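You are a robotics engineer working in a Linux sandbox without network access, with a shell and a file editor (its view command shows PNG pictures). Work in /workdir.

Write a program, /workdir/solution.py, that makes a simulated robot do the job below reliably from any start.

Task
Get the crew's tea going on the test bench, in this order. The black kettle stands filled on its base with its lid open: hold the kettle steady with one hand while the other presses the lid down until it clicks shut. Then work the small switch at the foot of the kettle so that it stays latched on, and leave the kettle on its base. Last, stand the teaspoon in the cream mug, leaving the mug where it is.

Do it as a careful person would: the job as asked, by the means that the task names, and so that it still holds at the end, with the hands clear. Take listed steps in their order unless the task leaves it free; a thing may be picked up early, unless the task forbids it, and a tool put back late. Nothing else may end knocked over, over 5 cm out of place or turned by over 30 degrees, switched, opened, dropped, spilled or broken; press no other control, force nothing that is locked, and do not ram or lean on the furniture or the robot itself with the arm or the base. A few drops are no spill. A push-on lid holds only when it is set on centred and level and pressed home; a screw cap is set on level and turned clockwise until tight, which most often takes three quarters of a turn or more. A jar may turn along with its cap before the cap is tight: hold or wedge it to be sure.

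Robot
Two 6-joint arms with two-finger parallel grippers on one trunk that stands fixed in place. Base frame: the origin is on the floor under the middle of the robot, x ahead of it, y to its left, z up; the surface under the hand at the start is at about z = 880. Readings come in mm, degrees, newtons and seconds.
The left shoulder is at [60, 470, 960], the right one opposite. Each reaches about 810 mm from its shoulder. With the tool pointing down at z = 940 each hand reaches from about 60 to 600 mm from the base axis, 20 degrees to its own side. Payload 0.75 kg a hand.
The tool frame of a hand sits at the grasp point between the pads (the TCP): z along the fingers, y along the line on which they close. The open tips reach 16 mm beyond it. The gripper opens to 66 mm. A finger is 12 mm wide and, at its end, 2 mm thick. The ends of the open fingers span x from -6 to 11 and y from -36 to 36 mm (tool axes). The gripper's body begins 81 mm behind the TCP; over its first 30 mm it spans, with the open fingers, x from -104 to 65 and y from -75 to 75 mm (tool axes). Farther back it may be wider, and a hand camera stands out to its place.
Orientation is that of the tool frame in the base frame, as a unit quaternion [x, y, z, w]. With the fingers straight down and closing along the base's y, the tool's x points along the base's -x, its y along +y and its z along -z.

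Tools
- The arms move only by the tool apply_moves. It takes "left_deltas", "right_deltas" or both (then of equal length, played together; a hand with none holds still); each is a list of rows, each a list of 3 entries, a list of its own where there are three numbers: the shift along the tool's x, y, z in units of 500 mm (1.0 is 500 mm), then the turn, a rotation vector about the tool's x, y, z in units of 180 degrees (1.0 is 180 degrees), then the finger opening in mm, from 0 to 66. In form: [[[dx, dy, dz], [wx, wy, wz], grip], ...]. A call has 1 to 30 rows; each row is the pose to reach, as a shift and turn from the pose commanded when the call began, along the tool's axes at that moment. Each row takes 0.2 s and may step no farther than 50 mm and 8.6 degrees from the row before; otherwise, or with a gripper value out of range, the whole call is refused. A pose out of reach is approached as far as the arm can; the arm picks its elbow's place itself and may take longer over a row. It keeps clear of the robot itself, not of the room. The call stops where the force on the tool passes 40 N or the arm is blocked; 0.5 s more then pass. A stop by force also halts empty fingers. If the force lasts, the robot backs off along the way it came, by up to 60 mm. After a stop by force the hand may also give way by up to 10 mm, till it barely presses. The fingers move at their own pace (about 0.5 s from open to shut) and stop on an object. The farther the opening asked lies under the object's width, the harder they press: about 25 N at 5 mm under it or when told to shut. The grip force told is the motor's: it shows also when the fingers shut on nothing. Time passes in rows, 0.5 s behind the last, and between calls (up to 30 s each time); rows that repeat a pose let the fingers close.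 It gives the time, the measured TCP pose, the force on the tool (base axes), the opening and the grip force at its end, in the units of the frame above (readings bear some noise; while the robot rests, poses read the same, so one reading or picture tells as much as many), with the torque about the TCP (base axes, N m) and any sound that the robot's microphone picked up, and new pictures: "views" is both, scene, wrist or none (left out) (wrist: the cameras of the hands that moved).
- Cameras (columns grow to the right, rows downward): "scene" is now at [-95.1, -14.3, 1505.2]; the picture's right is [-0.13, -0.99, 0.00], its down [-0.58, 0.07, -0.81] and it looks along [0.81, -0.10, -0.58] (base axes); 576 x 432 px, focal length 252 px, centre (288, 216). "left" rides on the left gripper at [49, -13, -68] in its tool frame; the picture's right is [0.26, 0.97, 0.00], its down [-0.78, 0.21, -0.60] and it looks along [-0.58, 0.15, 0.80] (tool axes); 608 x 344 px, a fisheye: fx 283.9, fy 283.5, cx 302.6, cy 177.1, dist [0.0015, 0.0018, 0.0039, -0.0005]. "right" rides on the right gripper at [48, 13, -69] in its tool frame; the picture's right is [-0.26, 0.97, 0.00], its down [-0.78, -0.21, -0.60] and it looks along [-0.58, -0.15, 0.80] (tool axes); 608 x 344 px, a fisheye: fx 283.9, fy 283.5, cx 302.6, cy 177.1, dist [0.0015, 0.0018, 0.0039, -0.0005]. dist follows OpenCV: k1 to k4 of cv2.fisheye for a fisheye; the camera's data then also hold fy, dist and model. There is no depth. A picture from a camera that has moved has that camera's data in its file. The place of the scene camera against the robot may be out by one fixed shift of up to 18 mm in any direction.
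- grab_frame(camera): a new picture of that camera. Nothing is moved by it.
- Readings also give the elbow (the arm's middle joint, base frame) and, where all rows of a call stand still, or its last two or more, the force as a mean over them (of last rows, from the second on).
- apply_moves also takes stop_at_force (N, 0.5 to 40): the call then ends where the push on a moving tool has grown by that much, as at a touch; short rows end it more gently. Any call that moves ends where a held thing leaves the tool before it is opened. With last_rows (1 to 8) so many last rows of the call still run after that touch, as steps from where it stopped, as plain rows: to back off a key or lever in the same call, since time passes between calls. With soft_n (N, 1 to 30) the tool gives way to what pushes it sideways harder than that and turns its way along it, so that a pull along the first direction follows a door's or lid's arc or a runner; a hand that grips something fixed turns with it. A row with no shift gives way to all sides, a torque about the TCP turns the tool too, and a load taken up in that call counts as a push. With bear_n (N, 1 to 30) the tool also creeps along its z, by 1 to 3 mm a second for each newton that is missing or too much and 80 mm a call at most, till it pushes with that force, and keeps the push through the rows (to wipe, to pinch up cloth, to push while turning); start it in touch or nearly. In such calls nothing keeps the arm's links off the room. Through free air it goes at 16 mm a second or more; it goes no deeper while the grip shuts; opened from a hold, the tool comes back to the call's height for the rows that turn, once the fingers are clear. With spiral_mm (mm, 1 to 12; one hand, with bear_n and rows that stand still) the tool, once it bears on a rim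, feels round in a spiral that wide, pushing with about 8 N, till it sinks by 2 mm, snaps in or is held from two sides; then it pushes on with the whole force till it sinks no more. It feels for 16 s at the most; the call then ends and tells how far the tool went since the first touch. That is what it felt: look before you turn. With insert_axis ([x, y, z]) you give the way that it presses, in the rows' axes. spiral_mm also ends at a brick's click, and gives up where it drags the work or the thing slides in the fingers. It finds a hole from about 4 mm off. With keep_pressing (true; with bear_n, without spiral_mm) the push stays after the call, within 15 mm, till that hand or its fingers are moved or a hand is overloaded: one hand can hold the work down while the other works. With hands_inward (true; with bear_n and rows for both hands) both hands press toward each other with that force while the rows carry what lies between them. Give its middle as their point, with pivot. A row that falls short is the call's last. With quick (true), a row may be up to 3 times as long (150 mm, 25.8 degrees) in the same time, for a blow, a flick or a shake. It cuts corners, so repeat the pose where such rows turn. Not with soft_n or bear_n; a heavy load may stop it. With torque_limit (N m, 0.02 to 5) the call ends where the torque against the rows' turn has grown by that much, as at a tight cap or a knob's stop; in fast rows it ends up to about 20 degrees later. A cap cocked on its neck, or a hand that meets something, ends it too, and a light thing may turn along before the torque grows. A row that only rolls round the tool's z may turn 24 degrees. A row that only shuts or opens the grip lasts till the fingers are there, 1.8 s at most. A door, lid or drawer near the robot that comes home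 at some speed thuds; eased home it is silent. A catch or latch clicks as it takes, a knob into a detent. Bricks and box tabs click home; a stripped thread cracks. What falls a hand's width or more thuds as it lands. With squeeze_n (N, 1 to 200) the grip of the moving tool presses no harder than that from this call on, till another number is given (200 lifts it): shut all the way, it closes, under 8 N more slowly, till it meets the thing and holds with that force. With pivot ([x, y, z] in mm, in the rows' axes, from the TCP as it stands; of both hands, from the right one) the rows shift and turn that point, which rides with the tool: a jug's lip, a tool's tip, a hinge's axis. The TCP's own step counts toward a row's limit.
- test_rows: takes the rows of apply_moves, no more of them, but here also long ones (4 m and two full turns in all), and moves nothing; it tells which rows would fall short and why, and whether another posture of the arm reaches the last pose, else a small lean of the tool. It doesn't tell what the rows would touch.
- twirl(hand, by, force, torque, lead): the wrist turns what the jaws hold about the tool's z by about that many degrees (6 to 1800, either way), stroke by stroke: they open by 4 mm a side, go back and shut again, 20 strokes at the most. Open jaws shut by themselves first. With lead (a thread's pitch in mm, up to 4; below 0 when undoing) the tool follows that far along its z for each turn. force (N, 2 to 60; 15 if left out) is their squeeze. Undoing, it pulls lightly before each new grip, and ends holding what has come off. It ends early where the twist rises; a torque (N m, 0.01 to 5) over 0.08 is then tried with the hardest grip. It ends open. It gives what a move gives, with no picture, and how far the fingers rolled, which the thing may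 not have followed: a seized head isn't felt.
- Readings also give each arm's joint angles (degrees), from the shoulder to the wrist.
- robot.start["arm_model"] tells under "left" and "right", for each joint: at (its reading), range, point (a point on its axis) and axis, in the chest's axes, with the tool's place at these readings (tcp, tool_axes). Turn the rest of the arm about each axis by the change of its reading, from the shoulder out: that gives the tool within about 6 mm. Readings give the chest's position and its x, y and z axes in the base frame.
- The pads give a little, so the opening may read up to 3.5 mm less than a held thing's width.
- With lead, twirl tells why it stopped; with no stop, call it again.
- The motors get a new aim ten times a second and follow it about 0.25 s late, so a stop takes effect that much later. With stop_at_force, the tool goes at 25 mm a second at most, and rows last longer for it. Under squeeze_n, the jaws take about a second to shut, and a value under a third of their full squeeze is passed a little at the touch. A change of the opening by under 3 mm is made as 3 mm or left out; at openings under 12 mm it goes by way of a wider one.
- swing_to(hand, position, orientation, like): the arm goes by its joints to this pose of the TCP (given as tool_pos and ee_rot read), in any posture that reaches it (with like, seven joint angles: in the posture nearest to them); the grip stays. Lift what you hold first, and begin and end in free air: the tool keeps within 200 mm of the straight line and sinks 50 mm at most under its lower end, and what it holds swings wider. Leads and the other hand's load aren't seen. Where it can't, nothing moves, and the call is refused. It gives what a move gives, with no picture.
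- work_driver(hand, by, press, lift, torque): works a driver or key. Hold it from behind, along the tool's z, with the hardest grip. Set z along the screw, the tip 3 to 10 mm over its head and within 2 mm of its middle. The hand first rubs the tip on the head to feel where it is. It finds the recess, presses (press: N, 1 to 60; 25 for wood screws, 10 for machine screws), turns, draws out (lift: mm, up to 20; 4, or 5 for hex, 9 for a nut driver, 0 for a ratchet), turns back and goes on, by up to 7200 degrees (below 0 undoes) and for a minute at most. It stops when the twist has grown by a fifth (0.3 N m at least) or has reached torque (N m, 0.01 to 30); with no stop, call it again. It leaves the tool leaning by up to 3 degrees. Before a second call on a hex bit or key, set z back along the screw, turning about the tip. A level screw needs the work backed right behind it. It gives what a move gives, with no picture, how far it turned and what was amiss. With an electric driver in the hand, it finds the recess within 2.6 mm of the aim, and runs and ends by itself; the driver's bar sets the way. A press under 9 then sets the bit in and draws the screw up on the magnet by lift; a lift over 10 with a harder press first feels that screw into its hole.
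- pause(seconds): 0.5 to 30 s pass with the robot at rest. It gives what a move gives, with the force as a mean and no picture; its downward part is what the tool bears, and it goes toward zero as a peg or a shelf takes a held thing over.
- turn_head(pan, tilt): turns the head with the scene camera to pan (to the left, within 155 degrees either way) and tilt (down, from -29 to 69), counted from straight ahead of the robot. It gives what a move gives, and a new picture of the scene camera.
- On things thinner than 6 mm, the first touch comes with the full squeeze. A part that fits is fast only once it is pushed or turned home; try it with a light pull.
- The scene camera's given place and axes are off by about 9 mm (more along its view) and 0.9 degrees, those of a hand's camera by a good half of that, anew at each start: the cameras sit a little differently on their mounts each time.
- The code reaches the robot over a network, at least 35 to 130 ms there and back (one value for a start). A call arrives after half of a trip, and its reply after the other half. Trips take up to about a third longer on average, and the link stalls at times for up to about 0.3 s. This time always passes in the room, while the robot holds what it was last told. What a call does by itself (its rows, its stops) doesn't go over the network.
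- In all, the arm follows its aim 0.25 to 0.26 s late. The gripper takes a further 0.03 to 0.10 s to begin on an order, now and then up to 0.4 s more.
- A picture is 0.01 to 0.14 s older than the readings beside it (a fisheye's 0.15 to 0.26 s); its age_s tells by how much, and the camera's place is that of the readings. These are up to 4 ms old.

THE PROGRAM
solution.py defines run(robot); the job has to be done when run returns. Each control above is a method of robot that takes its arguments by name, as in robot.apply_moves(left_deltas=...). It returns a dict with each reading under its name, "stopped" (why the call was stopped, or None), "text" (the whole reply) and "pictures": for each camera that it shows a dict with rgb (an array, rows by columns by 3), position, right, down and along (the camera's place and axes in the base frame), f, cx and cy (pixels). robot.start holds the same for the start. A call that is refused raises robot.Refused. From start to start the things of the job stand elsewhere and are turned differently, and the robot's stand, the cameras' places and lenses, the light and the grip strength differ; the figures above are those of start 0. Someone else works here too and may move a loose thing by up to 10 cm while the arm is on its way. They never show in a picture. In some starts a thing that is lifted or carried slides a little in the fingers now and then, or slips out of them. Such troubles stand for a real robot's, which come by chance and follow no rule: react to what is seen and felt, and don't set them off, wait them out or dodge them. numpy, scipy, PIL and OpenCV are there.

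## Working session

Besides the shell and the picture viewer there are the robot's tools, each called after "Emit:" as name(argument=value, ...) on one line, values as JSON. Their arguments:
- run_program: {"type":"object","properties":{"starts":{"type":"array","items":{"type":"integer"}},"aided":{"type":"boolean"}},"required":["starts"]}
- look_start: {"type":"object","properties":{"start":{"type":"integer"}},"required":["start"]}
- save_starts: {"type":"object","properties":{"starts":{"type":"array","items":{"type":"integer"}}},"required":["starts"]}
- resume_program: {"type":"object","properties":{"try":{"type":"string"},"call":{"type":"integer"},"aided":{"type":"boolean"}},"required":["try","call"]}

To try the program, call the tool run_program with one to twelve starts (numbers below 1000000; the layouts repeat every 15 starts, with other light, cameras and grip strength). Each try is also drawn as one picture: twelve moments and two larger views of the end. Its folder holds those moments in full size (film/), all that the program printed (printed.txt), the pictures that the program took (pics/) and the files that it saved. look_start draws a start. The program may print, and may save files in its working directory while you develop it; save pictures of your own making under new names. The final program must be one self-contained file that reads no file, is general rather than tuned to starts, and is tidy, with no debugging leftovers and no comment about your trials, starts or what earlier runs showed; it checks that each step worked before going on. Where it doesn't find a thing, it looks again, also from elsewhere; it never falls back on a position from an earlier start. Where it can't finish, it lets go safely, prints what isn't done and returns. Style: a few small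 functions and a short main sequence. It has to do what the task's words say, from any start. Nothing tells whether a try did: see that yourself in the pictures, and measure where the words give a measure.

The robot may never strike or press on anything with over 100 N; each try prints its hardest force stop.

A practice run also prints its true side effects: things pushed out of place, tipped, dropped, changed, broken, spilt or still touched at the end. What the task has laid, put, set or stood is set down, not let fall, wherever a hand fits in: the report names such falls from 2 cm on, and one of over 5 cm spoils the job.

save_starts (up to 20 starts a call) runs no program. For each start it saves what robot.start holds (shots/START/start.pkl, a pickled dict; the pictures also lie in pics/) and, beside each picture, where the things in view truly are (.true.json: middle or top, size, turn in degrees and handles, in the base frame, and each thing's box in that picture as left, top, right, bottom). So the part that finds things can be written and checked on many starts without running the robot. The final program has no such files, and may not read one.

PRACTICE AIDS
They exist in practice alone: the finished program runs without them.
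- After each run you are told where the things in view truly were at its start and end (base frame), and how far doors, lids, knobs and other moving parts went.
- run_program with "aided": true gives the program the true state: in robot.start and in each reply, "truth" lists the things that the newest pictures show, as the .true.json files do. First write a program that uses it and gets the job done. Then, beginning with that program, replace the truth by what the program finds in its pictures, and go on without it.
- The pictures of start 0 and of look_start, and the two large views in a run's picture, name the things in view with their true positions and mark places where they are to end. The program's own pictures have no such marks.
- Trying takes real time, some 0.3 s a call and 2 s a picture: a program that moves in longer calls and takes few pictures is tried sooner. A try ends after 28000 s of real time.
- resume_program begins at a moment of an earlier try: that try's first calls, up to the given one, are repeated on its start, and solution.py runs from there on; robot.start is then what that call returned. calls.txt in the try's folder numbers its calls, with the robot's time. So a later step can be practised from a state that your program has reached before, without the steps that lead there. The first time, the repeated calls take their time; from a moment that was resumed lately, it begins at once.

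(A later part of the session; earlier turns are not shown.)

```bash
cd /workdir; cat src/a_geo.py src/b_shapes.py src/c_vis.py src/d_find.py
```

```text
"""Shut the kettle's lid, switch the kettle on and stand the teaspoon in the mug.

Units are mm and degrees; poses are 4x4 matrices in the base frame. The fingers lie some way from
where the motors read them, so each thing is measured again by the hand's own camera as it nears.
"""
from contextlib import suppress

import cv2
import numpy as np
from scipy.ndimage import map_coordinates, maximum_filter
from scipy.optimize import least_squares
from scipy.spatial.transform import Rotation as Rot

BENCH = 880.0
UP = np.array([0.0, 0.0, 1.0])


class Trouble(Exception):
    """A step could not be carried out."""


class NotFound(Trouble):
    """A thing shows in none of the views."""


# ---------------------------------------------------------------- geometry

def unit(v):
    return v / (np.linalg.norm(v, axis=-1, keepdims=True) + 1e-12)


def frame(position=(0, 0, 0), rotation=np.eye(3)):
    pose = np.eye(4)
    pose[:3, :3], pose[:3, 3] = rotation, position
    return pose


def shift(x=0.0, y=0.0, z=0.0):
    return frame((x, y, z))


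def turn(axis, degrees):
    return frame(rotation=Rot.from_euler(axis, degrees, degrees=True).as_matrix())


def aim(heading, dip, roll):
    """Tool pointing to `heading` and `dip` below level; at roll 0 its camera is underneath."""
    return turn("z", heading) @ turn("y", dip + 90) @ turn("z", roll)


def apply(pose, points):
    return np.asarray(points, float) @ pose[:3, :3].T + pose[:3, 3]


def heading_of(pose):
    return np.degrees(np.arctan2(pose[1, 0], pose[0, 0]))


def levelled(pose, point=(0, 0, 0)):
    """The pose set upright about one of its own points."""
    return frame(apply(pose, point)) @ turn("z", heading_of(pose)) @ frame(-np.array(point))


def gap(a, b):
    """Distance and angle between two poses."""
    return np.linalg.norm(a[:3, 3] - b[:3, 3]), np.degrees(Rot.from_matrix(a[:3, :3].T @ b[:3, :3]).magnitude())


def between(a, b, part):
    spin = Rot.from_matrix(a[:3, :3].T @ b[:3, :3]).as_rotvec()
    return frame(a[:3, 3] + part * (b - a)[:3, 3], a[:3, :3] @ Rot.from_rotvec(part * spin).as_matrix())


def best_of(scored):
    return max(scored, key=lambda pair: pair[1])


def ring(radius, z, y=0.0, n=48):
    a = np.linspace(0, 2 * np.pi, n, endpoint=False)
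    return np.c_[radius * np.cos(a), y + radius * np.sin(a), np.full(n, z)]


def lathe(*profile, y=0.0):
    return np.vstack([ring(radius, z, y) for radius, z in profile])


def box(xs, ys, zs):
    return np.array([[x, y, z] for x in xs for y in ys for z in zs], float)


# ---------------------------------------------------------------- shapes, as lists of convex parts

BALL = np.vstack([ring(np.cos(a), np.sin(a), n=16) for a in np.radians(range(-80, 81, 20))])

# The kettle's frame is on the bench under its axis, with the handle toward -y.
KETTLE_BODY = [lathe((89.5, 0), (89.5, 25)), lathe((78.3, 24), (70.1, 118), (58.4, 212))]
HANDLE_LINE = [(-55, 194), (-97, 197), (-115, 190), (-123, 171), (-127, 86), (-119, 68), (-100, 60), (-68, 60)]
HANDLE_GRIP = np.array([0.0, -124.0, 160.0])
SWITCH = turn("z", 210)
SWITCH_TOP = np.array([116.0, 0.0, 41.0])
HINGE = shift(0, -62, 215)
LID_OPEN = 82.0
KNOB = np.array([0.0, 75.0, 22.5])

MUG_RADIUS, MUG_HEIGHT, MUG_FLOOR = 39.0, 95.0, 5.0
MUG = [lathe((MUG_RADIUS - 3, 0), (MUG_RADIUS, 5), (MUG_RADIUS, MUG_HEIGHT))]

# The spoon's frame is on the bench under its middle, with the bowl toward +x.
SPOON_KNOTS = [BALL * [4, half_width, 1.1] + [x, 0, z] for x, z, half_width in
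               ((-66, 1.2, 4.3), (-50, 1.5, 4.2), (-15, 7.3, 3.7), (14, 10.6, 2.8), (26, 6, 2.8))]
SPOON_BOWL, SPOON_TIP, SPOON_END = np.array([46.5, 0.0, 6.0]), np.array([70.0, 0.0, 6.0]), -70.0
SPOON = [lathe((1, 0), (0.75, -4), (0.3, -6)) * [23.5, 14.7, 1] + SPOON_BOWL,
         *(np.vstack(pair) for pair in zip(SPOON_KNOTS, SPOON_KNOTS[1:]))]


def kettle_shape(lid_angle):
    spout = np.array([[0, 80.6, 212], [25, 54, 212], [-25, 54, 212], [0, 60, 170]])
    handle = [np.vstack([11 * BALL + [0, *a], 11 * BALL + [0, *b]]) for a, b in zip(HANDLE_LINE, HANDLE_LINE[1:])]
    switch = [box([97.6, 127.3], [-12.8, 12.8], [38.8, 41.2]), box([70, 100], [-7, 7], [35, 41])]
    dome = np.minimum(lathe((58, -0.4), (58, 2.2), (46.3, 5.2), (34.7, 7.6), (5, 11.5), y=62.6), [99, 104, 99])
    skirt = np.minimum(lathe((51.4, -7), (51.4, 0.6), y=62.6), [99, 102, 99])
    lid = [apply(HINGE @ turn("x", lid_angle), part) for part in (dome, skirt, BALL * [12, 12, 5.8] + KNOB)]
    return [*KETTLE_BODY, spout, *handle, *(apply(SWITCH, part) for part in switch), *lid]


def finger_shape(opening):
    """The two fingertips, then the two finger roots, in the tool frame."""
    tip = np.array([[16.0, 48.0, -14.0], [8.4, 33.6, 16.5], [-1.2, 33.1, 15.8], [-14.9, 36.7, -24.0]])
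    root = np.vstack([tip[[0, 3]], box([-26, 22], [42, 68], [-45, -70]), [[20, 66, -28], [30, 41, -50], [30, 41, -66]]])
    return [(part + [0, opening / 2 - 33, 0]) * [1, side, 1] for part in (tip, root) for side in (-1, 1)]


# ---------------------------------------------------------------- fitting shapes to pictures

class View:
    """A picture with its camera. Its aim may be off by `tilts` about the `pivot`."""

    def __init__(self, picture, offset=(0, 0, 0), pivot=None, hiders=()):
        self.lens = picture
        self.axes = Rot.from_matrix(np.c_[picture["right"], picture["down"], picture["along"]]).as_matrix()
        self.eye = picture["position"] + self.axes @ offset
        self.pivot, self.tilts = (self.eye, [0.3] * 3) if pivot is None else (pivot, [3] * 3)
        self.hiders = hiders
        self.f = picture["f"]
        self.colour = np.log(picture["rgb"].astype(np.float32) + 12)
        self.light = cv2.GaussianBlur(self.colour.max(2), (0, 0), 0.8)
        warmth = cv2.GaussianBlur(self.colour[..., 0] - self.colour[..., 2], (0, 0), 1.0)
        self.not_cream = 2 * abs(warmth - np.median(warmth) - 0.14) - self.light

    def pixels(self, rays):
        x, y, z = np.moveaxis(rays @ self.axes, -1, 0)
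        lens = self.lens
        if "dist" in lens:
            r = np.hypot(x, y) + 1e-9
            t = np.arctan2(r, z)
            scale = np.where(t < 1.03, t * np.polyval([*lens["dist"][::-1], 1], t * t) / r, np.nan)
        else:
            scale = 1 / np.where(z > 0, z, np.nan)
        return lens["cx"] + self.f * x * scale, lens["cy"] + lens.get("fy", self.f) * y * scale

    def sample(self, image, rays):
        u, v = self.pixels(rays)
        return map_coordinates(image, np.nan_to_num([v, u], nan=-9), order=1, cval=np.nan)

    def contrast(self, image, rays, normals, width):
        """How much the image rises across an outline, from `width` pixels inside to as many outside."""
        across = normals * width / self.f
        return np.nan_to_num(self.sample(image, rays + across) - self.sample(image, rays - across))

    def edges(self, image, rays, normals, reach):
        """Offset and height of the best rising edge within `reach` pixels of each outline point."""
        offsets = np.arange(-reach - 1, reach + 1.1, 0.5) / self.f
        line = self.sample(image, rays[:, None] + offsets[:, None] * normals[:, None])
        rise, offsets = line[:, 4:] - line[:, :-4], offsets[2:-2]
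        seen = np.isfinite(rise[:, len(offsets) // 2])
        rise = np.nan_to_num(rise)
        best = (rise * (1 - 0.5 * (offsets / offsets[-1]) ** 2)).argmax(1)
        return offsets[best], rise[np.arange(len(best)), best], seen


def cone(rays):
    """Corner rays and outward wall normals of the cone of sight around a convex part."""
    axis = unit(unit(rays).mean(0))
    side = unit(np.cross(axis, [0.31, 0.53, 0.79]))
    flat = rays @ np.c_[side, np.cross(axis, side)] / np.maximum(rays @ axis, 1)[:, None]
    corners = rays[cv2.convexHull(flat.astype(np.float32), returnPoints=False).ravel()]
    walls = unit(np.cross(corners, np.roll(corners, -1, 0)))
    return corners, -walls * np.sign(walls @ axis)[:, None]


def outline(view, shape, pose, step=0.015):
    """Points and outward normals along the visible silhouette of a shape."""
    cones = [cone(apply(pose, part) - view.eye) for part in shape]
    covers = [(walls, -0.001) for _, walls in cones] + [(cone(part - view.eye)[1], 0.02) for part in view.hiders]
    points, normals = [], []
    for i, (corners, walls) in enumerate(cones):
        ends = np.roll(corners, -1, 0)
        run = np.r_[0, np.cumsum(np.linalg.norm(unit(ends) - unit(corners), axis=1))]
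        at = np.interp(np.arange(step / 2, run[-1], step), run, np.arange(len(run)))
        k = at.astype(int)
        rays = corners[k] + (at - k)[:, None] * (ends - corners)[k]
        free = np.ones(len(k), bool)
        for cover, margin in covers[:i] + covers[i + 1:]:
            free &= (unit(rays) @ cover.T).max(1) > margin
        points.append(view.eye + rays[free])
        normals.append(walls[k][free])
    return np.vstack(points), np.vstack(normals)


def nudged(pose, change, pivot):
    """A pose after a shift (3 numbers), a turn about its own z (1) and a tilt about the pivot (3)."""
    tilt = frame(pivot, Rot.from_rotvec(np.radians(change[4:])).as_matrix()) @ frame(-pivot)
    return tilt @ frame(change[:3]) @ pose @ turn("z", change[3])


def refine(view, image, shape, guess, spread, change):
    """Pull the outline onto the edges near it. Gives the change, and which points in sight match."""
    for reach in (12, 8, 5, 3, 2):
        pose = nudged(guess, change, view.pivot)
        points, normals = outline(view, shape, pose)
        offsets, rise, seen = view.edges(image, unit(points - view.eye), normals, reach)
        own = apply(np.linalg.inv(pose), points)
        weight = np.clip(rise / 0.12, 0, 1) * seen

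        def misfit(c):
            rays = unit(apply(nudged(guess, c, view.pivot), own) - view.eye)
            off = (np.sum(rays * normals, 1) - offsets) * view.f / max(reach / 4, 0.7)
            return np.r_[0.5 * weight * np.sign(off) * np.sqrt(np.log1p(off ** 2)), c / spread]

        change = least_squares(misfit, change, x_scale=spread, max_nfev=12).x
    return change, ((weight > 0.5) & (abs(offsets) * view.f <= 1.5))[seen]


def rough_shifts(view, image, shape, pose, search, count):
    """The shifts across the line of sight, by up to `search` pixels, that lay the outline best on edges."""
    points, normals = outline(view, shape, pose, step=0.025)
    if len(points) < 12:
        return []
    rays, middle = unit(points - view.eye), points.mean(0) - view.eye
    side = unit(np.cross(middle, view.axes[:, 0]))
    grid = np.arange(-search, search + 1, 3) / view.f
    spins = np.stack(np.meshgrid(grid, grid), -1) @ [side, unit(np.cross(middle, side))]
    rise = view.contrast(image, rays + np.cross(spins[:, :, None], rays), normals, 4)
    score = np.clip(rise / 0.36, -0.3, 1).sum(-1)
    return [np.r_[np.cross(spins[peak], middle), 0, 0, 0, 0] for peak in peaks(score, count)]


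def fit(view, image, shape, guess, spread, search, tries=3, rounds=1):
    """Pose of a shape that is dark in `image`, near a guess, and the share of its outline that matches.

    Each further round starts from the best result so far, jolted by about the spread.
    """
    spread, change = np.array(spread, float), np.zeros(7)
    results = [(change, np.zeros(0))]
    for jolt in [0, *np.random.default_rng(0).normal(0, spread, (rounds - 1, 7))]:
        for move in rough_shifts(view, image, shape, nudged(guess, change + jolt, view.pivot), search, tries):
            results.append(refine(view, image, shape, guess, spread, change + jolt + move))
        change, matches = max(results, key=lambda r: r[1].sum() - np.sum((r[0] / spread) ** 2))
    return nudged(guess, change, view.pivot), matches.sum() / max(len(matches), 20)


def peaks(score, count):
    tops = [tuple(at) for at in np.argwhere(score == maximum_filter(score, 5))]
    return sorted(tops, key=lambda at: -score[at])[:count]


def camera_offset(picture, tool):
    """Where a hand camera really sits, along its own axes, as told by the open fingertips."""
    fingers = finger_shape(66)
    roots = [apply(tool, root + [0, 0, 7]) for root in fingers[2:]]

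    def improved(offset, search):
        view = View(picture, offset, hiders=roots)
        seen, match = fit(view, view.light / 3, fingers[:2], tool, [6, 6, 6, 0.01, 0.01, 0.01, 0.01], search, 2)
        return offset + view.axes.T @ (tool - seen)[:3, 3], match

    return best_of(improved(improved([0, 0, depth], 48)[0], 3) for depth in range(-15, 16, 5))


# ---------------------------------------------------------------- finding the things

def upright_place(view, image, shape):
    """The place on the bench, within the arms' range, that best matches a round upright shape."""
    spins = Rot.from_euler("z", np.arange(-75, 110, 0.6)[:, None], degrees=True).as_matrix()
    places, scores = [], []
    for distance in range(130, 1000, 8):
        rays_to = np.array([distance, 0, BENCH - view.eye[2]])
        points, normals = outline(view, shape, frame(view.eye + rays_to))
        rise = view.contrast(image, unit(points - view.eye) @ spins.swapaxes(1, 2), normals @ spins.swapaxes(1, 2), 2)
        place = view.eye + spins @ rays_to
        within = (abs(place[:, 0] - 430) < 270) & (abs(place[:, 1]) < 600)
        places.append(place)
        scores.append(np.clip(rise / 0.45, -1, 1).mean(1) * within)
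    i, j = peaks(np.array(scores), 1)[0]
    return places[i][j]


def spot_kettle(view, lid_angle):
    shape, spread = kettle_shape(lid_angle), [15, 15, 5, 15, *view.tilts]
    place = upright_place(view, view.light, KETTLE_BODY)
    guesses = [frame(place) @ turn("z", yaw) for yaw in (0, -25, 25, -50, 50)]
    return best_of(fit(view, view.light, shape, guess, spread, 6, 1) for guess in guesses)


def spot_mug(view):
    place = upright_place(view, view.not_cream, MUG)
    return fit(view, view.not_cream, MUG, frame(place), [15, 15, 5, 0.01, *view.tilts], 3, 1)


def spoon_stencils(heading, cell):
    """Masks of the bowl, the handle and the bare bench around them, as seen from above."""
    grid = np.arange(-90, 90.1, cell)
    x, y = np.moveaxis(np.stack(np.meshgrid(grid, grid, indexing="ij"), -1) @ turn("z", heading)[:2, :2], -1, 0)

    def bowl(grow):
        return np.hypot((x - 47) / (23 + grow), y / (14.5 + grow)) < 1

    def handle(grow):
        return (abs(x + 23) < 47 + grow) & (abs(y) < 2.6 + grow)

    around = (bowl(13) | handle(13)) & ~(bowl(5) | handle(6))
    return [mask / np.float32(mask.sum()) for mask in (bowl(-1), handle(0), around)]


def against_ground(colour, size):
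    """Brightness, redness and yellowness of a picture, and their medians over patches of some size."""
    red, green, blue = np.moveaxis(colour, -1, 0)
    layers = np.nan_to_num(np.dstack([(red + green + blue) / 3 - 4, 6 * (red - green), 3 * (green - blue)]))
    return layers, (cv2.medianBlur(np.clip(layers * 64 + 128.5, 0, 255).astype(np.uint8), size) - 128.0) / 64


def not_metal(view):
    """An image in which bright metal on the bench is dark."""
    layers, ground = against_ground(cv2.GaussianBlur(view.colour, (0, 0), 0.7), 61)
    marks = abs(layers - ground)[..., 0] / 0.3 + np.maximum(layers - ground, 0)[..., 1] / 0.4
    marks = cv2.morphologyEx(np.minimum(marks, 1), cv2.MORPH_CLOSE, np.ones((3, 3)))
    return -0.5 * cv2.GaussianBlur(marks, (0, 0), 0.7)


def metal_marks(view, places):
    """For a grid of places: how much each looks like bright metal, and how much unlike bare bench."""
    colour = np.dstack([view.sample(view.colour[..., k], places - view.eye) for k in range(3)])
    seen = np.isfinite(colour[..., 0])
    layers, ground = against_ground(colour, 31)
    marks = np.clip(abs(layers - ground)[..., 0] / 0.2, 0, 1) + np.clip((layers - ground)[..., 1] / 0.3, -0.5, 1)
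    plain = seen & (layers[..., 0] > 0.3) & (cv2.blur(abs(marks), (15, 15)) < 0.4)
    off = layers - (np.median(ground[plain], 0) if plain.any() else 9)
    off[..., 0] = np.maximum(off[..., 0], off[..., 0] / 2)  # what is darker may be a shadow
    foreign = np.clip(np.linalg.norm(off, axis=2) / 0.3 - 1, 0, 1)
    return np.float32(marks / 2 * seen), np.float32(np.maximum(foreign, 0.5 * ~seen))


def spot_spoon(view, middle=(430, 0), half=(290, 620), cell=2.0):
    """The spoon's pose (x toward its bowl) within a rectangle on the bench, and how well it matches."""
    xs, ys = (np.arange(m - h, m + h, cell) for m, h in zip(middle, half))
    places = np.stack(np.meshgrid(xs, ys, [BENCH + 7], indexing="ij"), -1)[:, :, 0]
    marks, foreign = metal_marks(view, places)
    best = (frame(), -1.0)
    for heading in range(0, 360, 4):
        masks = spoon_stencils(heading, cell)
        bowl, handle, around = (cv2.filter2D(a, -1, b) for a, b in zip((marks, marks, abs(marks) + foreign), masks))
        score = (np.minimum(bowl, 2.5 * handle) + np.minimum(bowl, handle)) / 2 - around
        at = np.unravel_index(score.argmax(), score.shape)
        if score[at] > best[1]:
            best = (frame(places[at] - 7 * UP) @ turn("z", heading), score[at])
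    return best


class Survey:
    """Finds things on the bench, and keeps their places till it is told to forget them."""

    HEAD_WAYS = [(-8, 46), (-30, 52), (20, 52), (-8, 64)]
    HAND_WAYS = [(60, -10), (30, 0), (60, -32)]
    SPOTTERS = {"open kettle": (lambda view: spot_kettle(view, LID_OPEN), 0.7),
                "kettle": (lambda view: spot_kettle(view, 0), 0.7),
                "mug": (spot_mug, 0.78),
                "spoon": (spot_spoon, 0.5)}

    def __init__(self, robot, left, right):
        self.robot, self.left, self.right, self.places = robot, left, right, {}

    def views(self):
        """Pictures by the head, with the arms out of its sight, then by the right hand from the side."""
        self.left.go_home()
        self.right.go_home()
        for pan, tilt in self.HEAD_WAYS:
            yield View(self.robot.turn_head(pan=pan, tilt=tilt)["pictures"]["scene"])
        for swing, tip in self.HAND_WAYS:
            self.right.follow([self.right.home + [swing, 0, 0, 0, tip, 0]])
            view = self.right.look()
            view.hiders = []
            self.right.follow([self.right.home])
            yield view

    def search(self, name):
        spot, enough = self.SPOTTERS[name]
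        for view in self.views():
            pose, match = spot(view)
            note("survey", name, pose[:3, 3], round(heading_of(pose)), round(float(match), 2))  #dbg
            if match >= enough:
                return shift(*pose[:2, 3], BENCH) @ turn("z", heading_of(pose))
        raise NotFound(f"the {name} was not found")

    def find(self, name):
        if name not in self.places:
            self.places[name] = self.search(name)
        return self.places[name]

    def forget(self):
        self.places.clear()
```

```bash
cd /workdir; cat src/e_arm.py src/f_kettle.py
```

```text
# ---------------------------------------------------------------- the arms

JOINTS = [0, 1, 3, 4, 5, 6]  # the readings that belong to real joints
FRICTION = np.array([0.1, 0.8, 0.45, 0.15, 0.2, 0.15])  # degrees by which each joint trails its command
SAG = np.array([0.0, -0.9, -0.15, 0.0, 0.0, 0.0])  # degrees that make up for the arm's weight
RISE = np.array([0.0, -10.0, -4.0, 0.0, 14.0, 0.0])  # degrees that lift the hand
OPEN, EMPTY = 66.0, 0.7  # finger openings


def arched(begin, end):
    """A path in joint angles that rises on its way."""
    height = min(1.0, abs(end - begin).max() / 40)
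    return list(np.linspace(begin, end, 12) + height * np.outer(np.sin(np.linspace(0, np.pi, 12)), RISE))[1:]


class Arm:
    """One arm with its gripper and camera."""

    def __init__(self, robot, side):
        self.robot, self.side = robot, side
        model = robot.start["arm_model"][side]
        chest = frame(robot.start["chest position"], np.transpose(robot.start["chest axes"]))
        self.zero, self.limits = (np.array(model[key])[JOINTS] for key in ("at", "range"))
        self.points = apply(chest, model["point"])[JOINTS]
        self.axes = unit(np.array(model["axis"]) @ chest[:3, :3].T)[JOINTS]
        self.tool = chest @ frame(model["tcp"], Rot.from_matrix(np.transpose(model["tool_axes"])).as_matrix())
        self.way, self.opening, self.clicks = np.zeros(6), OPEN, 0
        self.load = None  # the pose of a carried thing in the tool frame
        self.taken_from = None  # the joint angles at which it was picked up
        self.read(robot.start)
        self.home = self.joints
        self.camera, share = camera_offset(robot.start["pictures"][side], self.pose)
        note(side, "camera", self.camera, share)  #dbg

    def read(self, reply):
        side = self.side
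        self.pose = frame(reply[side + "_tool_pos"], Rot.from_quat(reply[side + "_ee_rot"]).as_matrix())
        self.joints = self.nearest(self.pose, np.array(reply[side + "_joint angles"])[JOINTS], 0)[0]
        self.width, self.stopped = reply[side + "_grip_width"], reply.get("stopped")
        self.clicks += "click" in str(reply.get("heard"))
        if self.width < EMPTY:
            self.load = None
        logreply(self, reply)  #dbg

    def chain(self, joints):
        """Tool pose, and a point and an axis for each joint."""
        spins = Rot.from_rotvec(self.axes * np.radians(joints - self.zero)[:, None]).as_matrix()
        link, points, axes = frame(), [], []
        for point, axis, spin in zip(self.points, self.axes, spins):
            points.append(apply(link, point))
            axes.append(link[:3, :3] @ axis)
            link = link @ frame(point - spin @ point, spin)
        return link @ self.tool, np.array(points), np.array(axes)

    def nearest(self, pose, joints, margin):
        """Joint angles near the given ones that come closest to a pose, and what they miss it by."""
        for _ in range(40):
            now, points, axes = self.chain(joints)
            miss = np.r_[(pose - now)[:3, 3], 200 * Rot.from_matrix(pose[:3, :3] @ now[:3, :3].T).as_rotvec()]
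            if np.linalg.norm(miss) < 0.1:
                break
            rates = np.c_[np.cross(axes, now[:3, 3] - points), 200 * axes]
            step = np.degrees(np.linalg.solve(rates @ rates.T + 100 * np.eye(6), rates @ miss))
            joints = np.clip(joints + step / max(1, abs(step).max() / 25), *(self.limits + [margin, -margin]).T)
        return joints, np.linalg.norm(miss)

    def solve(self, poses, joints, margin=2.5):
        """Joint angles for one pose after the other, as far as they are within reach."""
        path = []
        for pose in poses:
            joints, miss = self.nearest(pose, joints, margin)
            if miss > 1.5:
                break
            path.append(joints)
        return path

    def follow(self, path, pace=35.0):
        """Run through joint positions at `pace` mm a row, leading each joint by its friction."""
        aims = [self.joints + SAG + FRICTION * self.way]
        for last, joints in zip([self.joints, *path], path):
            self.way = np.clip(self.way + (joints - last) / 0.1, -1, 1)
            begin, end = aims[-1], joints + SAG + FRICTION * self.way
            probes = [self.chain(angles)[0] for angles in np.linspace(begin, end, 5)]
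            distance, angle = 4 * np.max([gap(a, b) for a, b in zip(probes, probes[1:])], 0)
            count = int(max(distance / pace, angle / 6, abs(end - begin).max() / 9)) + 1
            aims += list(np.linspace(begin, end, count + 1)[1:])
        poses = [self.chain(joints)[0] for joints in aims + aims[-1:]]
        for i in range(0, len(poses) - 1, 30):
            self.send([np.linalg.inv(poses[i]) @ pose for pose in poses[i + 1:i + 31]])

    def send(self, steps, **options):
        rows = [[(step[:3, 3] / 500).round(6).tolist(),
                 (Rot.from_matrix(step[:3, :3]).as_rotvec() / np.pi).round(6).tolist(), self.opening] for step in steps]
        self.read(self.robot.apply_moves(**{self.side + "_deltas": rows}, **options))
        if self.stopped:
            self.way = np.zeros(6)
            raise Trouble(f"the {self.side} hand was stopped: {self.stopped}")

    def move(self, *poses, pace=35.0, fully=True):
        """Move in straight lines; if not `fully`, only as far as the arm reaches."""
        line = []
        for begin, end in zip([self.pose, *poses], poses):
            distance, angle = gap(begin, end)
            count = int(max(distance / (0.7 * pace), angle / 4)) + 1
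            line += [between(begin, end, (i + 1) / count) for i in range(count)]
        path = self.solve(line, self.joints, margin=1)
        if fully and len(path) < len(line):
            raise Trouble(f"the {self.side} hand cannot reach a pose it needs")
        self.follow(path, pace)
        notemove(self, poses[-1])  #dbg

    def reach(self, pose, pace=35.0, within=2.0):
        """Move to a pose through free air, and correct what the soft joints leave over."""
        for _ in range(4):
            self.move(pose, pace=pace)
            if gap(self.pose, pose)[0] < within:
                break

    def press(self, poses, done):
        """Go down through poses till `done`, given how far the hand is held up, says so."""
        for pose in poses:
            self.move(pose, pace=5)
            if done((self.pose - pose)[2, 3]):
                return pose
        return None

    def grip(self, opening, squeeze=200):
        self.opening = opening
        self.send([frame()], squeeze_n=squeeze)
        return self.width

    def look(self):
        picture = self.robot.grab_frame(camera=self.side)["pictures"][self.side]
        fingers = [apply(self.pose, part) for part in finger_shape(self.width)]
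        return View(picture, self.camera, self.pose[:3, 3], fingers)

    def at_home(self):
        return abs(self.joints - self.home).max() < 5

    def back_off(self):
        """Let go of all but a carried thing, back away and rise above the kettle."""
        if self.at_home():
            return
        if self.load is None:
            if self.opening < OPEN:
                self.grip(OPEN)
            self.move(self.pose @ shift(z=-100), pace=25, fully=False)
        if self.pose[2, 3] < BENCH + 265:
            self.move(shift(z=BENCH + 270 - self.pose[2, 3]) @ self.pose, fully=False)

    def go_home(self):
        if not self.at_home():
            self.back_off()
            self.follow(arched(self.joints, self.home))


# ---------------------------------------------------------------- the kettle

FIRST_LOOK = [20, 20, 15, 3, 3, 3, 3]  # how far off a guess may be: shift, heading, tilt of the hand
NEXT_LOOK = [10, 10, 10, 2, 2, 2, 2]
LAST_LOOK = [6, 6, 6, 1.5, 1.5, 1.5, 1.5]


def fit_open(view, guess, spread):
    return fit(view, view.light, kettle_shape(LID_OPEN), guess, spread, 4.5 * spread[0])


def fit_shut(view, guess, spread):
    return fit(view, view.light, kettle_shape(0), guess, spread, 4.5 * spread[0])


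def fit_lid(view, guess, spread):
    """Seen edge on, the lid has dark seams that would pass for its outline, so they are filled first."""
    image = cv2.morphologyEx(view.light, cv2.MORPH_CLOSE, cv2.getStructuringElement(cv2.MORPH_ELLIPSE, (7, 7)))
    return fit(view, image, kettle_shape(LID_OPEN), guess, spread, 4.5 * spread[0], tries=2, rounds=5)


def measure_kettle(arm, kettle, station, fitter, spread):
    """Measure the kettle from a station given in its own frame, and again while the result surprises."""
    for _ in range(4):
        guess = kettle
        arm.reach(guess @ station, within=8)
        view = arm.look()
        kettle, match = fitter(view, guess, spread)
        notefit(arm, view, kettle_shape(0 if fitter is fit_shut else LID_OPEN), guess, kettle, match)  #dbg
        if match < 0.55:
            break
        if gap(guess @ station, kettle @ station)[0] < 2.3 * spread[0]:
            return kettle
        note("RELOOK")  #dbg
    raise Trouble(f"the {arm.side} hand's camera does not show the kettle where it should be")


def hold_kettle(arm, kettle):
    """Grip the handle. Gives the kettle as this hand finds it."""
    grip = frame(HANDLE_GRIP) @ aim(90, 40, 180)
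    arm.move(shift(30, 120, 40) @ frame(arm.pose[:3, 3]) @ aim(40, 60, 100))
    kettle = measure_kettle(arm, kettle, grip @ shift(z=-150), fit_open, FIRST_LOOK)
    kettle = measure_kettle(arm, kettle, grip @ shift(z=-55), fit_open, LAST_LOOK)
    arm.reach(kettle @ grip, pace=12)
    if not 15 < arm.grip(0) < 32:
        raise Trouble("the kettle's handle is not between the fingers")
    return levelled(kettle, HANDLE_GRIP)


def on_knob(lid_angle, slant):
    """The tool's pose on the lid's knob, in the kettle's frame.

    `slant` is its angle to the open lid. The less that is, the farther out the fingers keep to clear the lid.
    """
    swivel, dip = np.interp(lid_angle, [30, LID_OPEN], [0, 12]), np.interp(lid_angle, [0, 45], [28, slant])
    return HINGE @ turn("x", lid_angle) @ frame(KNOB + (3 - slant / 5) * UP) @ aim(swivel, dip, 0) @ shift(-3.5, 0, -8)


def take_knob(arm, kettle):
    """Shut the fingers lightly on the open lid's knob. Gives the kettle as this hand finds it, and the slant."""
    station = shift(-130, 45, -5) @ on_knob(LID_OPEN, 0) @ turn("x", 35)
    arm.follow([arm.nearest(kettle @ shift(-20, 45, 40) @ station, arm.home + [80, 20, 0, -80, -20, 0], 3)[0]])
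    kettle = measure_kettle(arm, kettle, station, fit_lid, FIRST_LOOK)
    for slant in range(10, -3, -2):
        if arm.solve([kettle @ shift(6, -4) @ on_knob(LID_OPEN, slant)], arm.joints):
            break
    note("slant", slant)  #dbg
    kettle = measure_kettle(arm, kettle, shift(-90, 15) @ on_knob(LID_OPEN, slant), fit_lid, NEXT_LOOK)
    for least in (22, 22, 18):  # the knob is 24 wide: less is felt where the fingers hold only its rim
        kettle = measure_kettle(arm, kettle, shift(-45) @ on_knob(LID_OPEN, slant), fit_lid, LAST_LOOK)
        arm.grip(50)
        arm.reach(kettle @ on_knob(LID_OPEN, slant), pace=10, within=3)
        peek(arm, 'at knob')  #dbg
        if least < arm.grip(0, squeeze=6) < 27:
            return kettle, slant
        note("AGAIN knob", arm.width)  #dbg
        arm.grip(50)
    raise Trouble("the lid's knob is not between the fingers")


def shut_lid(survey, left, right):
    """The right hand holds the handle while the left one leads the lid down and presses it home."""
    left.go_home()
    if left.clicks + right.clicks:
        return
    kettle = hold_kettle(right, survey.find("open kettle"))
    kettle, slant = take_knob(left, kettle)
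    try:
        left.move(*(kettle @ on_knob(angle, slant) for angle in range(76, 21, -6)), pace=12)
    except Trouble:
        if left.width > EMPTY:  # else the knob has slipped out, and the shut fingers press on it
            raise
    way_home = [kettle @ on_knob(angle, slant) for angle in range(16, -25, -4)]
    left.press(way_home, lambda lag: lag > (2 if left.clicks else 15))
    peek(left, "pressed")  #dbg
    left.grip(50)
    left.move(shift(z=40) @ left.pose, fully=False)
    if not left.clicks:
        raise Trouble("the lid did not click")


def lamp_lit(view, kettle):
    """Whether the switch glows blue."""
    blue = cv2.GaussianBlur(view.colour[..., 2] - view.colour[..., 0], (0, 0), 2.5)
    paddle = apply(kettle @ SWITCH, SWITCH_TOP + box(range(-20, 7), range(-12, 13), [-4]))
    note("lamp", float(np.nanmax(view.sample(blue, paddle - view.eye)) - np.median(blue)))  #dbg
    return (view.sample(blue, paddle - view.eye) > np.median(blue) + 0.15).any()


def switch_on(survey, arm):
    """Press the switch down with the shut fingers till it clicks, and see that its lamp stays lit."""
    kettle = survey.find("kettle")
    with suppress(NotFound):  # the kettle will soon boil, so what comes next is looked for now
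        survey.find("mug")
        survey.find("spoon")
    on_switch = SWITCH @ frame(SWITCH_TOP) @ aim(180, 55, 90) @ shift(-3.5, 0, -16)
    near = shift(z=8) @ on_switch @ shift(z=-45)
    kettle = measure_kettle(arm, kettle, shift(-190, -115, 195) @ aim(59, 43, 98), fit_shut, FIRST_LOOK)
    kettle = measure_kettle(arm, kettle, near, fit_shut, LAST_LOOK)
    if not lamp_lit(arm.look(), kettle):
        arm.grip(0)
        arm.reach(shift(z=22) @ kettle @ on_switch, pace=12, within=8)
        before, way_down = arm.clicks, [shift(z=z) @ kettle @ on_switch for z in range(8, -25, -4)]
        arm.press(way_down, lambda lag: arm.clicks > before or lag > 10)
        arm.move(shift(z=22) @ kettle @ on_switch, kettle @ near)
        arm.grip(OPEN)
    peek(arm, "after switch")  #dbg
    if not lamp_lit(arm.look(), kettle):
        raise Trouble("the switch's lamp is not lit")
```

```bash
cd /workdir; cat src/g_spoon.py src/z_main.py; cat dev/hooks.py; cat dev/fault.py
```

```text
# ---------------------------------------------------------------- the spoon

PINCH_AT = np.array([-32.0, 0.0, 0.0])  # where the fingertips meet the bench, in the spoon's frame
LIFT = 140.0
FLAT = 4.0  # at a smaller opening the handle is held by its faces rather than its edges
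OVER_MUG = shift(z=MUG_HEIGHT + 30)
FINGERS = box([-5, 10], [-16, 16], [16])
HAND = np.vstack([box([-25, 22], [-48, 0, 48], [-40]), box([-104, -60, -20, 20, 65], [-75, -25, 25, 75], [-81, -115]),
                  ring(50, -160, n=8), ring(50, -215, n=8)])


def clearance(points, kettle, mug):
    """Least distance of points from the kettle and from the mug, whichever way its handle stands."""
    posts = [(kettle, 90, 30), (kettle, 75, 245), (kettle @ shift(y=-100), 38, 210),
             (kettle @ SWITCH @ shift(112), 20, 45), (mug, MUG_RADIUS, MUG_HEIGHT), (mug, 72, 80)]
    heights = points[:, 2] - BENCH
    return min(np.maximum(np.linalg.norm(points[:, :2] - foot[:2, 3], axis=1) - radius, heights - height).min()
               for foot, radius, height in posts)


def crowding(arm, path, points, kettle, mug):
    """A cost that grows as the forearm, or points that ride with the tool, come near the kettle or the mug."""
    cost = 0
    for joints in path:
        pose, hinges, _ = arm.chain(joints)
        forearm = np.linspace(hinges[2], apply(pose, [0, 0, -200]), 6) - 60 * UP
        cost += max(0, 35 - clearance(np.vstack([apply(pose, points), forearm]), kettle, mug)) ** 2 / 6
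    return cost


def pinch(lean, skew):
    """The tool's pose at the spoon's handle, in the spoon's frame, with the fingertips on the bench."""
    return frame(PINCH_AT) @ aim(skew, 90 - lean, 0) @ shift(-8.5, 0, -16)


def swung(aside, down):
    """The spoon, in its own frame, swung about the pinch."""
    return frame(PINCH_AT) @ turn("z", aside) @ turn("y", down) @ frame(-PINCH_AT)


def standing(heading, load):
    """The tool's pose, in the mug's frame, that stands the spoon on the mug's floor."""
    spoon = turn("z", heading + 180) @ shift(5, 0, MUG_FLOOR + 2) @ turn("y", 78) @ frame(-SPOON_TIP)
    return spoon @ np.linalg.inv(load)


def sighting(heading, load):
    """A pose much like that one, from which the mug shows above the fingers and beside the spoon."""
    dip = np.degrees(np.arcsin(-standing(heading, load)[2, 2]))
    return shift(z=MUG_HEIGHT) @ aim(heading, min(dip + 22, 60), 180) @ shift(20, -45, -160)


def plan_pinch(arm, spoon, kettle, mug):
    """The best lean and skew for taking the spoon, and the joint angles above it."""
    plans = []
    for lean in (10, 20, 0, 30, 37):
        for skew, roll in ((0, 100), (0, -100), (14, 100), (-14, -100), (14, -100), (-14, 100)):
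            pose = spoon @ pinch(lean, skew)
            poses = [pose @ shift(20, 0, -150), pose @ shift(z=-60), pose, shift(z=LIFT) @ pose]
            path = arm.solve(poses, arm.home + [45, 30, 0, 0, -30, roll], margin=8)
            if len(path) == len(poses) and min(joints[4] for joints in path) > 12:
                cost = crowding(arm, path, np.vstack([FINGERS, HAND]), kettle, mug)
                plans.append((cost + (lean - 14) ** 2 / 10 + 20 * abs(skew), lean, skew, path[0]))
                note("", lean, skew, roll, round(plans[-1][0]), loud=False)  #dbg
    if not plans:
        raise Trouble("the spoon lies out of reach")
    return min(plans, key=lambda plan: plan[0])[1:]


def plan_standing(arm, kettle, mug):
    """The best heading for standing the spoon in the mug, and the joint angles from which to see the mug."""
    plans, points = [], np.vstack([FINGERS, HAND, apply(arm.load, SPOON_TIP)])
    for heading in range(-30, 151, 15):
        pose = mug @ standing(heading, arm.load)
        poses = [mug @ sighting(heading, arm.load), OVER_MUG @ pose, pose]
        for roll in (130, -130):
            path = arm.solve(poses, arm.home + [30, 30, 0, 0.4 * roll, -50, roll], margin=8)
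            if len(path) == len(poses) and min(joints[4] for joints in path) > 20:
                cost = crowding(arm, path, HAND[6:], kettle, mug)
                cost += crowding(arm, arched(arm.joints, path[0]), points, kettle, mug)
                plans.append((cost + abs(path[0] - arm.joints).sum() / 10 + abs(heading - 75) / 3, heading, path[0]))
    if not plans:
        raise Trouble("the mug stands out of reach")
    note("standing plans", sorted((round(p[0]), p[1]) for p in plans)[:4])  #dbg
    return min(plans, key=lambda plan: plan[0])[1:]


def handle_end(view, image, spoon):
    """How far along the spoon's axis the end of its handle shows from where it should be."""
    offsets = np.arange(40, -7, -1)
    line = apply(spoon, box(offsets + SPOON_END, [-2, 0, 2], [2])).reshape(-1, 3, 3)
    metal = np.nan_to_num(-2 * view.sample(image, line - view.eye).mean(1) - 0.5)
    return offsets[np.cumsum(metal + 0.01 * np.sign(offsets)).argmax()]


def measure_spoon(arm, view, guess, search):
    image = not_metal(view)
    spoon, match = fit(view, image, SPOON, guess, [10, 10, 1.5, 4, 2, 2, 2], search)
    notefit(arm, view, SPOON, guess, spoon, match)  #dbg
    if match < 0.42:
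        raise Trouble("the hand's camera does not show the spoon where it should be")
    note("  end", handle_end(view, image, spoon))  #dbg
    spoon = levelled(spoon @ shift(handle_end(view, image, spoon)), PINCH_AT)
    return shift(z=BENCH - spoon[2, 3]) @ spoon


def search_spoon(arm, guess):
    """The spoon's pose by the hand's camera, even if it has been moved."""
    view = arm.look()
    rough, match = spot_spoon(view, guess[:2, 3], (160, 160))
    note("  rough", float(match), apply(rough, PINCH_AT))  #dbg
    if match < (0.25 if gap(rough, guess)[0] < 50 else 0.4):
        raise Trouble("the hand's camera does not show the spoon")
    return measure_spoon(arm, view, rough, 12)


def pinch_spoon(arm, spoon, grasp):
    """Close in on the handle, lower the fingertips till they feel the bench, and shut them."""
    arm.reach(spoon @ grasp @ shift(z=-55), within=8)
    spoon = measure_spoon(arm, arm.look(), spoon, 36)
    arm.opening = 38
    arm.reach(shift(z=13) @ spoon @ grasp, pace=18, within=6)
    peek(arm, "low")  #dbg
    pose = measure_spoon(arm, arm.look(), spoon, 24) @ grasp
    arm.opening = 24
    arm.move(shift(z=6) @ pose, pace=5)
    pressed = arm.press([shift(z=z) @ pose for z in range(2, -24, -4)], lambda lag: lag > 3)
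    if pressed is None:
        raise Trouble("the bench was not felt")
    arm.send([np.linalg.inv(pressed) @ arm.pose] * 2)
    notemove(arm, pose)  #dbg
    peek(arm, "touched")  #dbg
    if not EMPTY < arm.grip(0) < 12:
        note("width", arm.width)  #dbg
        raise Trouble("the spoon is not between the fingers")


def lift_spoon(arm, load):
    """Lift the spoon. If the fingers have rolled it on its side, its bowl points aside: see which way."""
    arm.load, arm.taken_from = load, arm.joints
    peek(arm, "pinched")  #dbg
    arm.move(shift(z=LIFT) @ arm.pose, pace=20)
    peek(arm, "lifted")  #dbg
    check_load(arm)
    if arm.width < FLAT:
        view = arm.look()

        def match(way):
            rolled = frame(PINCH_AT + 7.4 * UP) @ turn("y", -5.3) @ turn("x", 90 * way) @ turn("y", 9.4)
            guess = arm.pose @ load @ rolled @ frame(-PINCH_AT - 4.5 * UP)
            return fit(view, not_metal(view), SPOON[1:3], guess, [1, 1, 1, 0.5, 0.5, 0.5, 0.5], 6, 1)[1]

        arm.load = load @ swung(8.6 * max((1, -1), key=match), -6)
        note("FLAT", float(match(1)), float(match(-1)))  #dbg


def take_spoon(arm, spoon, kettle, mug):
    """Pick the spoon up, anew if it is moved, missed or lost."""
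    arm.back_off()
    for _ in range(5):
        lean, skew, above = plan_pinch(arm, spoon, kettle, mug)
        note("pinch", lean, skew)  #dbg
        arm.opening = OPEN
        arm.follow(arched(arm.joints, above))
        planned, spoon = spoon, search_spoon(arm, spoon)
        distance, angle = gap(planned, spoon)
        if distance > 45 or angle > 15:
            note("AGAIN moved", distance, angle)  #dbg
            continue
        try:
            pinch_spoon(arm, spoon, pinch(lean, skew))
            return lift_spoon(arm, np.linalg.inv(pinch(lean, 0)))
        except Trouble as trouble:
            if arm.load is not None:
                raise
            print(trouble)
            note("AGAIN", trouble)  #dbg
            arm.grip(38)
            arm.move(spoon @ pinch(lean, skew) @ shift(z=-120), fully=False)
    raise Trouble("the spoon could not be picked up")


def lay_back(arm):
    """Put a held spoon down where it was taken."""
    if arm.load is not None:
        place = arm.chain(arm.taken_from)[0]
        arm.follow(arched(arm.joints, arm.nearest(shift(z=LIFT) @ place, arm.taken_from, 1)[0]))
        arm.move(shift(z=6) @ place, pace=14)
        arm.grip(34)
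        arm.load = None


def check_load(arm):
    if arm.load is None:
        raise Trouble("the spoon has slipped from the fingers")


def measure_load(arm, view):
    """How the spoon has swung in the fingers: through the gap between them, its bowl is a glittering patch."""
    if arm.width < FLAT:
        return arm.load
    glitter = np.minimum(abs(cv2.Laplacian(cv2.GaussianBlur(view.colour[..., 1], (0, 0), 1), cv2.CV_32F)) / 0.04, 1)
    side = np.sign(apply(np.linalg.inv(arm.pose @ arm.load), view.eye)[1])
    strips = SPOON_BOWL + box([-16, -8, 0, 8, 16, 36, 42, 48], -side * np.arange(-3, 19, 1.5), [0]).reshape(8, -1, 3)

    def match(load):
        seen = np.nan_to_num(view.sample(glitter, apply(arm.pose @ load, strips) - view.eye))
        on_bowl, past_tip = seen[:5].mean(0), seen[5:].mean(0)
        return np.convolve(on_bowl - past_tip, np.full(5, 0.2), "valid").max()

    loads = [arm.load @ swung(0, down) for down in range(-15, 31)]
    load, score = best_of((load, match(load) - gap(load, arm.load)[1] / 100) for load in loads)
    note("load", float(score), [l is load for l in loads].index(True) - 15)  #dbg
    return load if score > 0.6 else arm.load


def measure_mug(arm, view, guess):
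    mug, match = fit(view, view.not_cream, MUG, guess, [20, 20, 15, 0.01, 2, 2, 2], search=90, tries=4)
    notefit(arm, view, MUG, guess, mug, match)  #dbg
    if match < 0.6:
        raise Trouble("the hand's camera does not show the mug where it should be")
    return levelled(mug, MUG_HEIGHT * UP)


def look_past_spoon(arm):
    check_load(arm)
    view = arm.look()
    view.hiders += [apply(arm.pose @ arm.load, part) for part in SPOON]
    return view


def mug_below(view, mug):
    """Whether the mug's colour shows past the fingers and the spoon, where its mouth should be."""
    mouth = apply(mug, lathe(*((radius, MUG_HEIGHT) for radius in range(4, 48, 2)))) - view.eye
    for part in view.hiders:
        mouth = mouth[(unit(mouth) @ cone(part - view.eye)[1].T).max(1) > 0]
    yellow = cv2.GaussianBlur(view.colour[..., 1] - view.colour[..., 2], (0, 0), 1.5)
    seen = view.sample(yellow - np.median(yellow), mouth)
    note("below", int(np.isfinite(seen).sum()), float(np.sum(seen > 0.07) / max(1, np.isfinite(seen).sum())))  #dbg
    return np.sum(seen > 0.07) >= np.isfinite(seen).sum() // 30


def spoon_shows(view, mug):
    """Whether a thin line crosses the mug's far inside wall."""
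    away = np.degrees(np.arctan2(*(mug[:3, 3] - view.eye)[1::-1]))
    wall = [ring(MUG_RADIUS - 4, z, n=200)[60:141] for z in range(62, 88, 3)]
    shade = view.sample(view.colour[..., 1], apply(frame(mug[:3, 3]) @ turn("z", away - 180), wall) - view.eye)
    lines = np.nan_to_num(abs(2 * shade[:, 4:-4] - shade[:, :-8] - shade[:, 8:]))
    note("shows", float(np.median(lines.max(1))))  #dbg
    return np.median(lines.max(1)) > 0.16


def carry_over_mug(arm, kettle, mug):
    """Bring the spoon upright over the mug. Gives the mug, and the tool's pose for standing the spoon in it."""
    heading, joints = plan_standing(arm, kettle, mug)
    arm.follow(arched(arm.joints, joints))
    mug = measure_mug(arm, look_past_spoon(arm), mug)
    for again in range(3):
        arm.reach(mug @ sighting(heading, arm.load), within=8)
        view = look_past_spoon(arm)
        before, mug = mug, measure_mug(arm, view, mug)
        peek(arm, "sighted")  #dbg
        pose = mug @ standing(heading, measure_load(arm, view))
        arm.reach(OVER_MUG @ pose, within=4)
        peek(arm, "over mug")  #dbg
        if mug_below(look_past_spoon(arm), mug) or again and gap(before, mug)[0] < 12:
            return mug, pose
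    raise Trouble("the mug does not stay under the spoon")


def stand_spoon(survey, arm):
    kettle, mug = survey.find("kettle"), survey.find("mug")
    if arm.load is None:
        take_spoon(arm, survey.find("spoon"), kettle, mug)
    mug, pose = carry_over_mug(arm, kettle, mug)
    try:
        arm.move(pose, pace=12)
    except Trouble:
        if arm.load is not None:  # else it may have slid into the mug, which is looked at below
            raise
    peek(arm, "in mug")  #dbg
    arm.grip(30)
    arm.load = None
    peek(arm, "released")  #dbg
    arm.move(shift(z=50) @ arm.pose @ shift(z=-75), pace=18, fully=False)
    arm.grip(OPEN)
    peek(arm, "end")  #dbg
    view = arm.look()
    if not spoon_shows(view, measure_mug(arm, view, mug)):
        raise Trouble("the spoon does not show in the mug")
    arm.move(arm.pose @ shift(z=-80), fully=False)


# ---------------------------------------------------------------- the job

def attempt(survey, step):
    """Run a step, and afresh with new pictures if it goes wrong. Tells whether it worked."""
    for _ in range(5):
        try:
            step()
            return True
        except (Trouble, survey.robot.Refused) as trouble:
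            print(trouble)
            note("TROUBLE", trouble)  #dbg
            survey.forget()
            if isinstance(trouble, NotFound):
                break
    return False


def give_up(left, right):
    left.go_home()
    right.go_home()
    lay_back(right)
    right.go_home()


def run(robot):
    left, right = Arm(robot, "left"), Arm(robot, "right")
    survey = Survey(robot, left, right)
    steps = {"shutting the lid": lambda: shut_lid(survey, left, right),
             "switching the kettle on": lambda: switch_on(survey, right),
             "standing the spoon in the mug": lambda: stand_spoon(survey, right)}
    for name in list(steps):
        if not attempt(survey, steps[name]):
            attempt(survey, lambda: give_up(left, right))
            print("Not done:", ", ".join(steps))
            return
        del steps[name]
    print("The lid is shut, the kettle was switched on and the spoon stands in the mug.")




import pickle, traceback
np.set_printoptions(precision=1, suppress=True, linewidth=200)
LOG, NOTES, FITS = [], [], [0]
VERBOSE = False
def note(*a, loud=True):
    s = " ".join(f"{x:.2f}" if isinstance(x, float) else str(x) for x in a)
    NOTES.append(s)
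    if loud and VERBOSE: print(s)
def logreply(arm, r):
    LOG.append({k: v for k, v in r.items() if k not in ("pictures", "text", "arm_model")})
    arm.last = r
    if r.get("heard") or r.get("stopped"): note("  !!", arm.side, r.get("clock"), r.get("heard"), r.get("stopped"))
def notemove(arm, pose):
    note("   mv", arm.side[0], "t", arm.last.get("clock"), arm.pose[:3, 3], "err", (arm.pose - pose)[:3, 3], round(gap(arm.pose, pose)[1], 1), "f", np.array(arm.last[arm.side + "_contact_force"]), "w", arm.width, "q", arm.joints.round(0), loud=False)
def draw(view, shape, pose, im=None, col=(0, 255, 0)):
    if im is None: im = ((view.lens["rgb"][:, :, ::-1] / 255.) ** .65 * 255).astype("uint8")
    u, v = view.pixels(outline(view, shape, pose)[0] - view.eye)
    for a, b in zip(u, v):
        if np.isfinite(a): cv2.circle(im, (int(a + .5), int(b + .5)), 1, col, -1)
    return im
def notefit(arm, view, shape, guess, pose, match):
    FITS[0] += 1
    tilt = np.degrees(Rot.from_matrix(pose[:3, :3]).as_rotvec())
    note("fit", FITS[0], arm.side[0], pose[:3, 3], tilt, "moved at tcp", apply(pose @ np.linalg.inv(guess), view.pivot) - view.pivot, round(match, 2))
    cv2.imwrite(f"fit{FITS[0]:02d}.jpg", draw(view, shape, pose))
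    LOG.append(dict(fit=FITS[0], lens=view.lens, camera=arm.camera, tool=arm.pose, width=arm.width, guess=guess, pose=pose))
def peek(arm, tag, cams=None):
    if not PEEK: return
    for cam in cams or [arm.side]:
        r = arm.robot.grab_frame(camera=cam)
        cv2.imwrite(f"peek{len(NOTES):03d}_{cam}.jpg", ((r["pictures"][cam]["rgb"][:, :, ::-1] / 255.) ** .65 * 255).astype("uint8"))
    LOG.append(dict(peek=tag, lens=r["pictures"][cam], camera=arm.camera, tool=arm.pose, width=arm.width, load=arm.load, truth=r.get("truth")))
    note("peek", len(NOTES), tag, "w", arm.width, " ".join(f"{t['name'][-5:]}:{t['now']}" if "now" in t else f"{t['name'][-5:]}:{np.array(t['centre'],int)}/{t.get('yaw')}/{t.get('tilt')}" for t in r.get("truth", []) if t["name"] in ("kettle", "kettle lid", "kettle switch", "teaspoon", "mug")))
PEEK = False
_send = Arm.send
_run = run
def run(robot):
    try: _run(robot)
    except Exception: note(traceback.format_exc()); print(traceback.format_exc()[-600:])
    open("notes.txt", "w").write("\n".join(NOTES) + "\n"); pickle.dump(LOG, open("log.pkl", "wb"))

_search = Survey.search
_done = set()
def search(self, name):
    pose = _search(self, name)
    if name in _done or "kettle" in name: return pose
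    _done.add(name)
    rng = np.random.default_rng(int(abs(self.robot.start["pictures"]["scene"]["position"][0]) * 1000) + len(name))
    a = rng.uniform(0, 6.28); d = 90 * np.array([np.cos(a), np.sin(a)])
    note("FAULT", name, d)
    return shift(*d) @ pose
Survey.search = search
```

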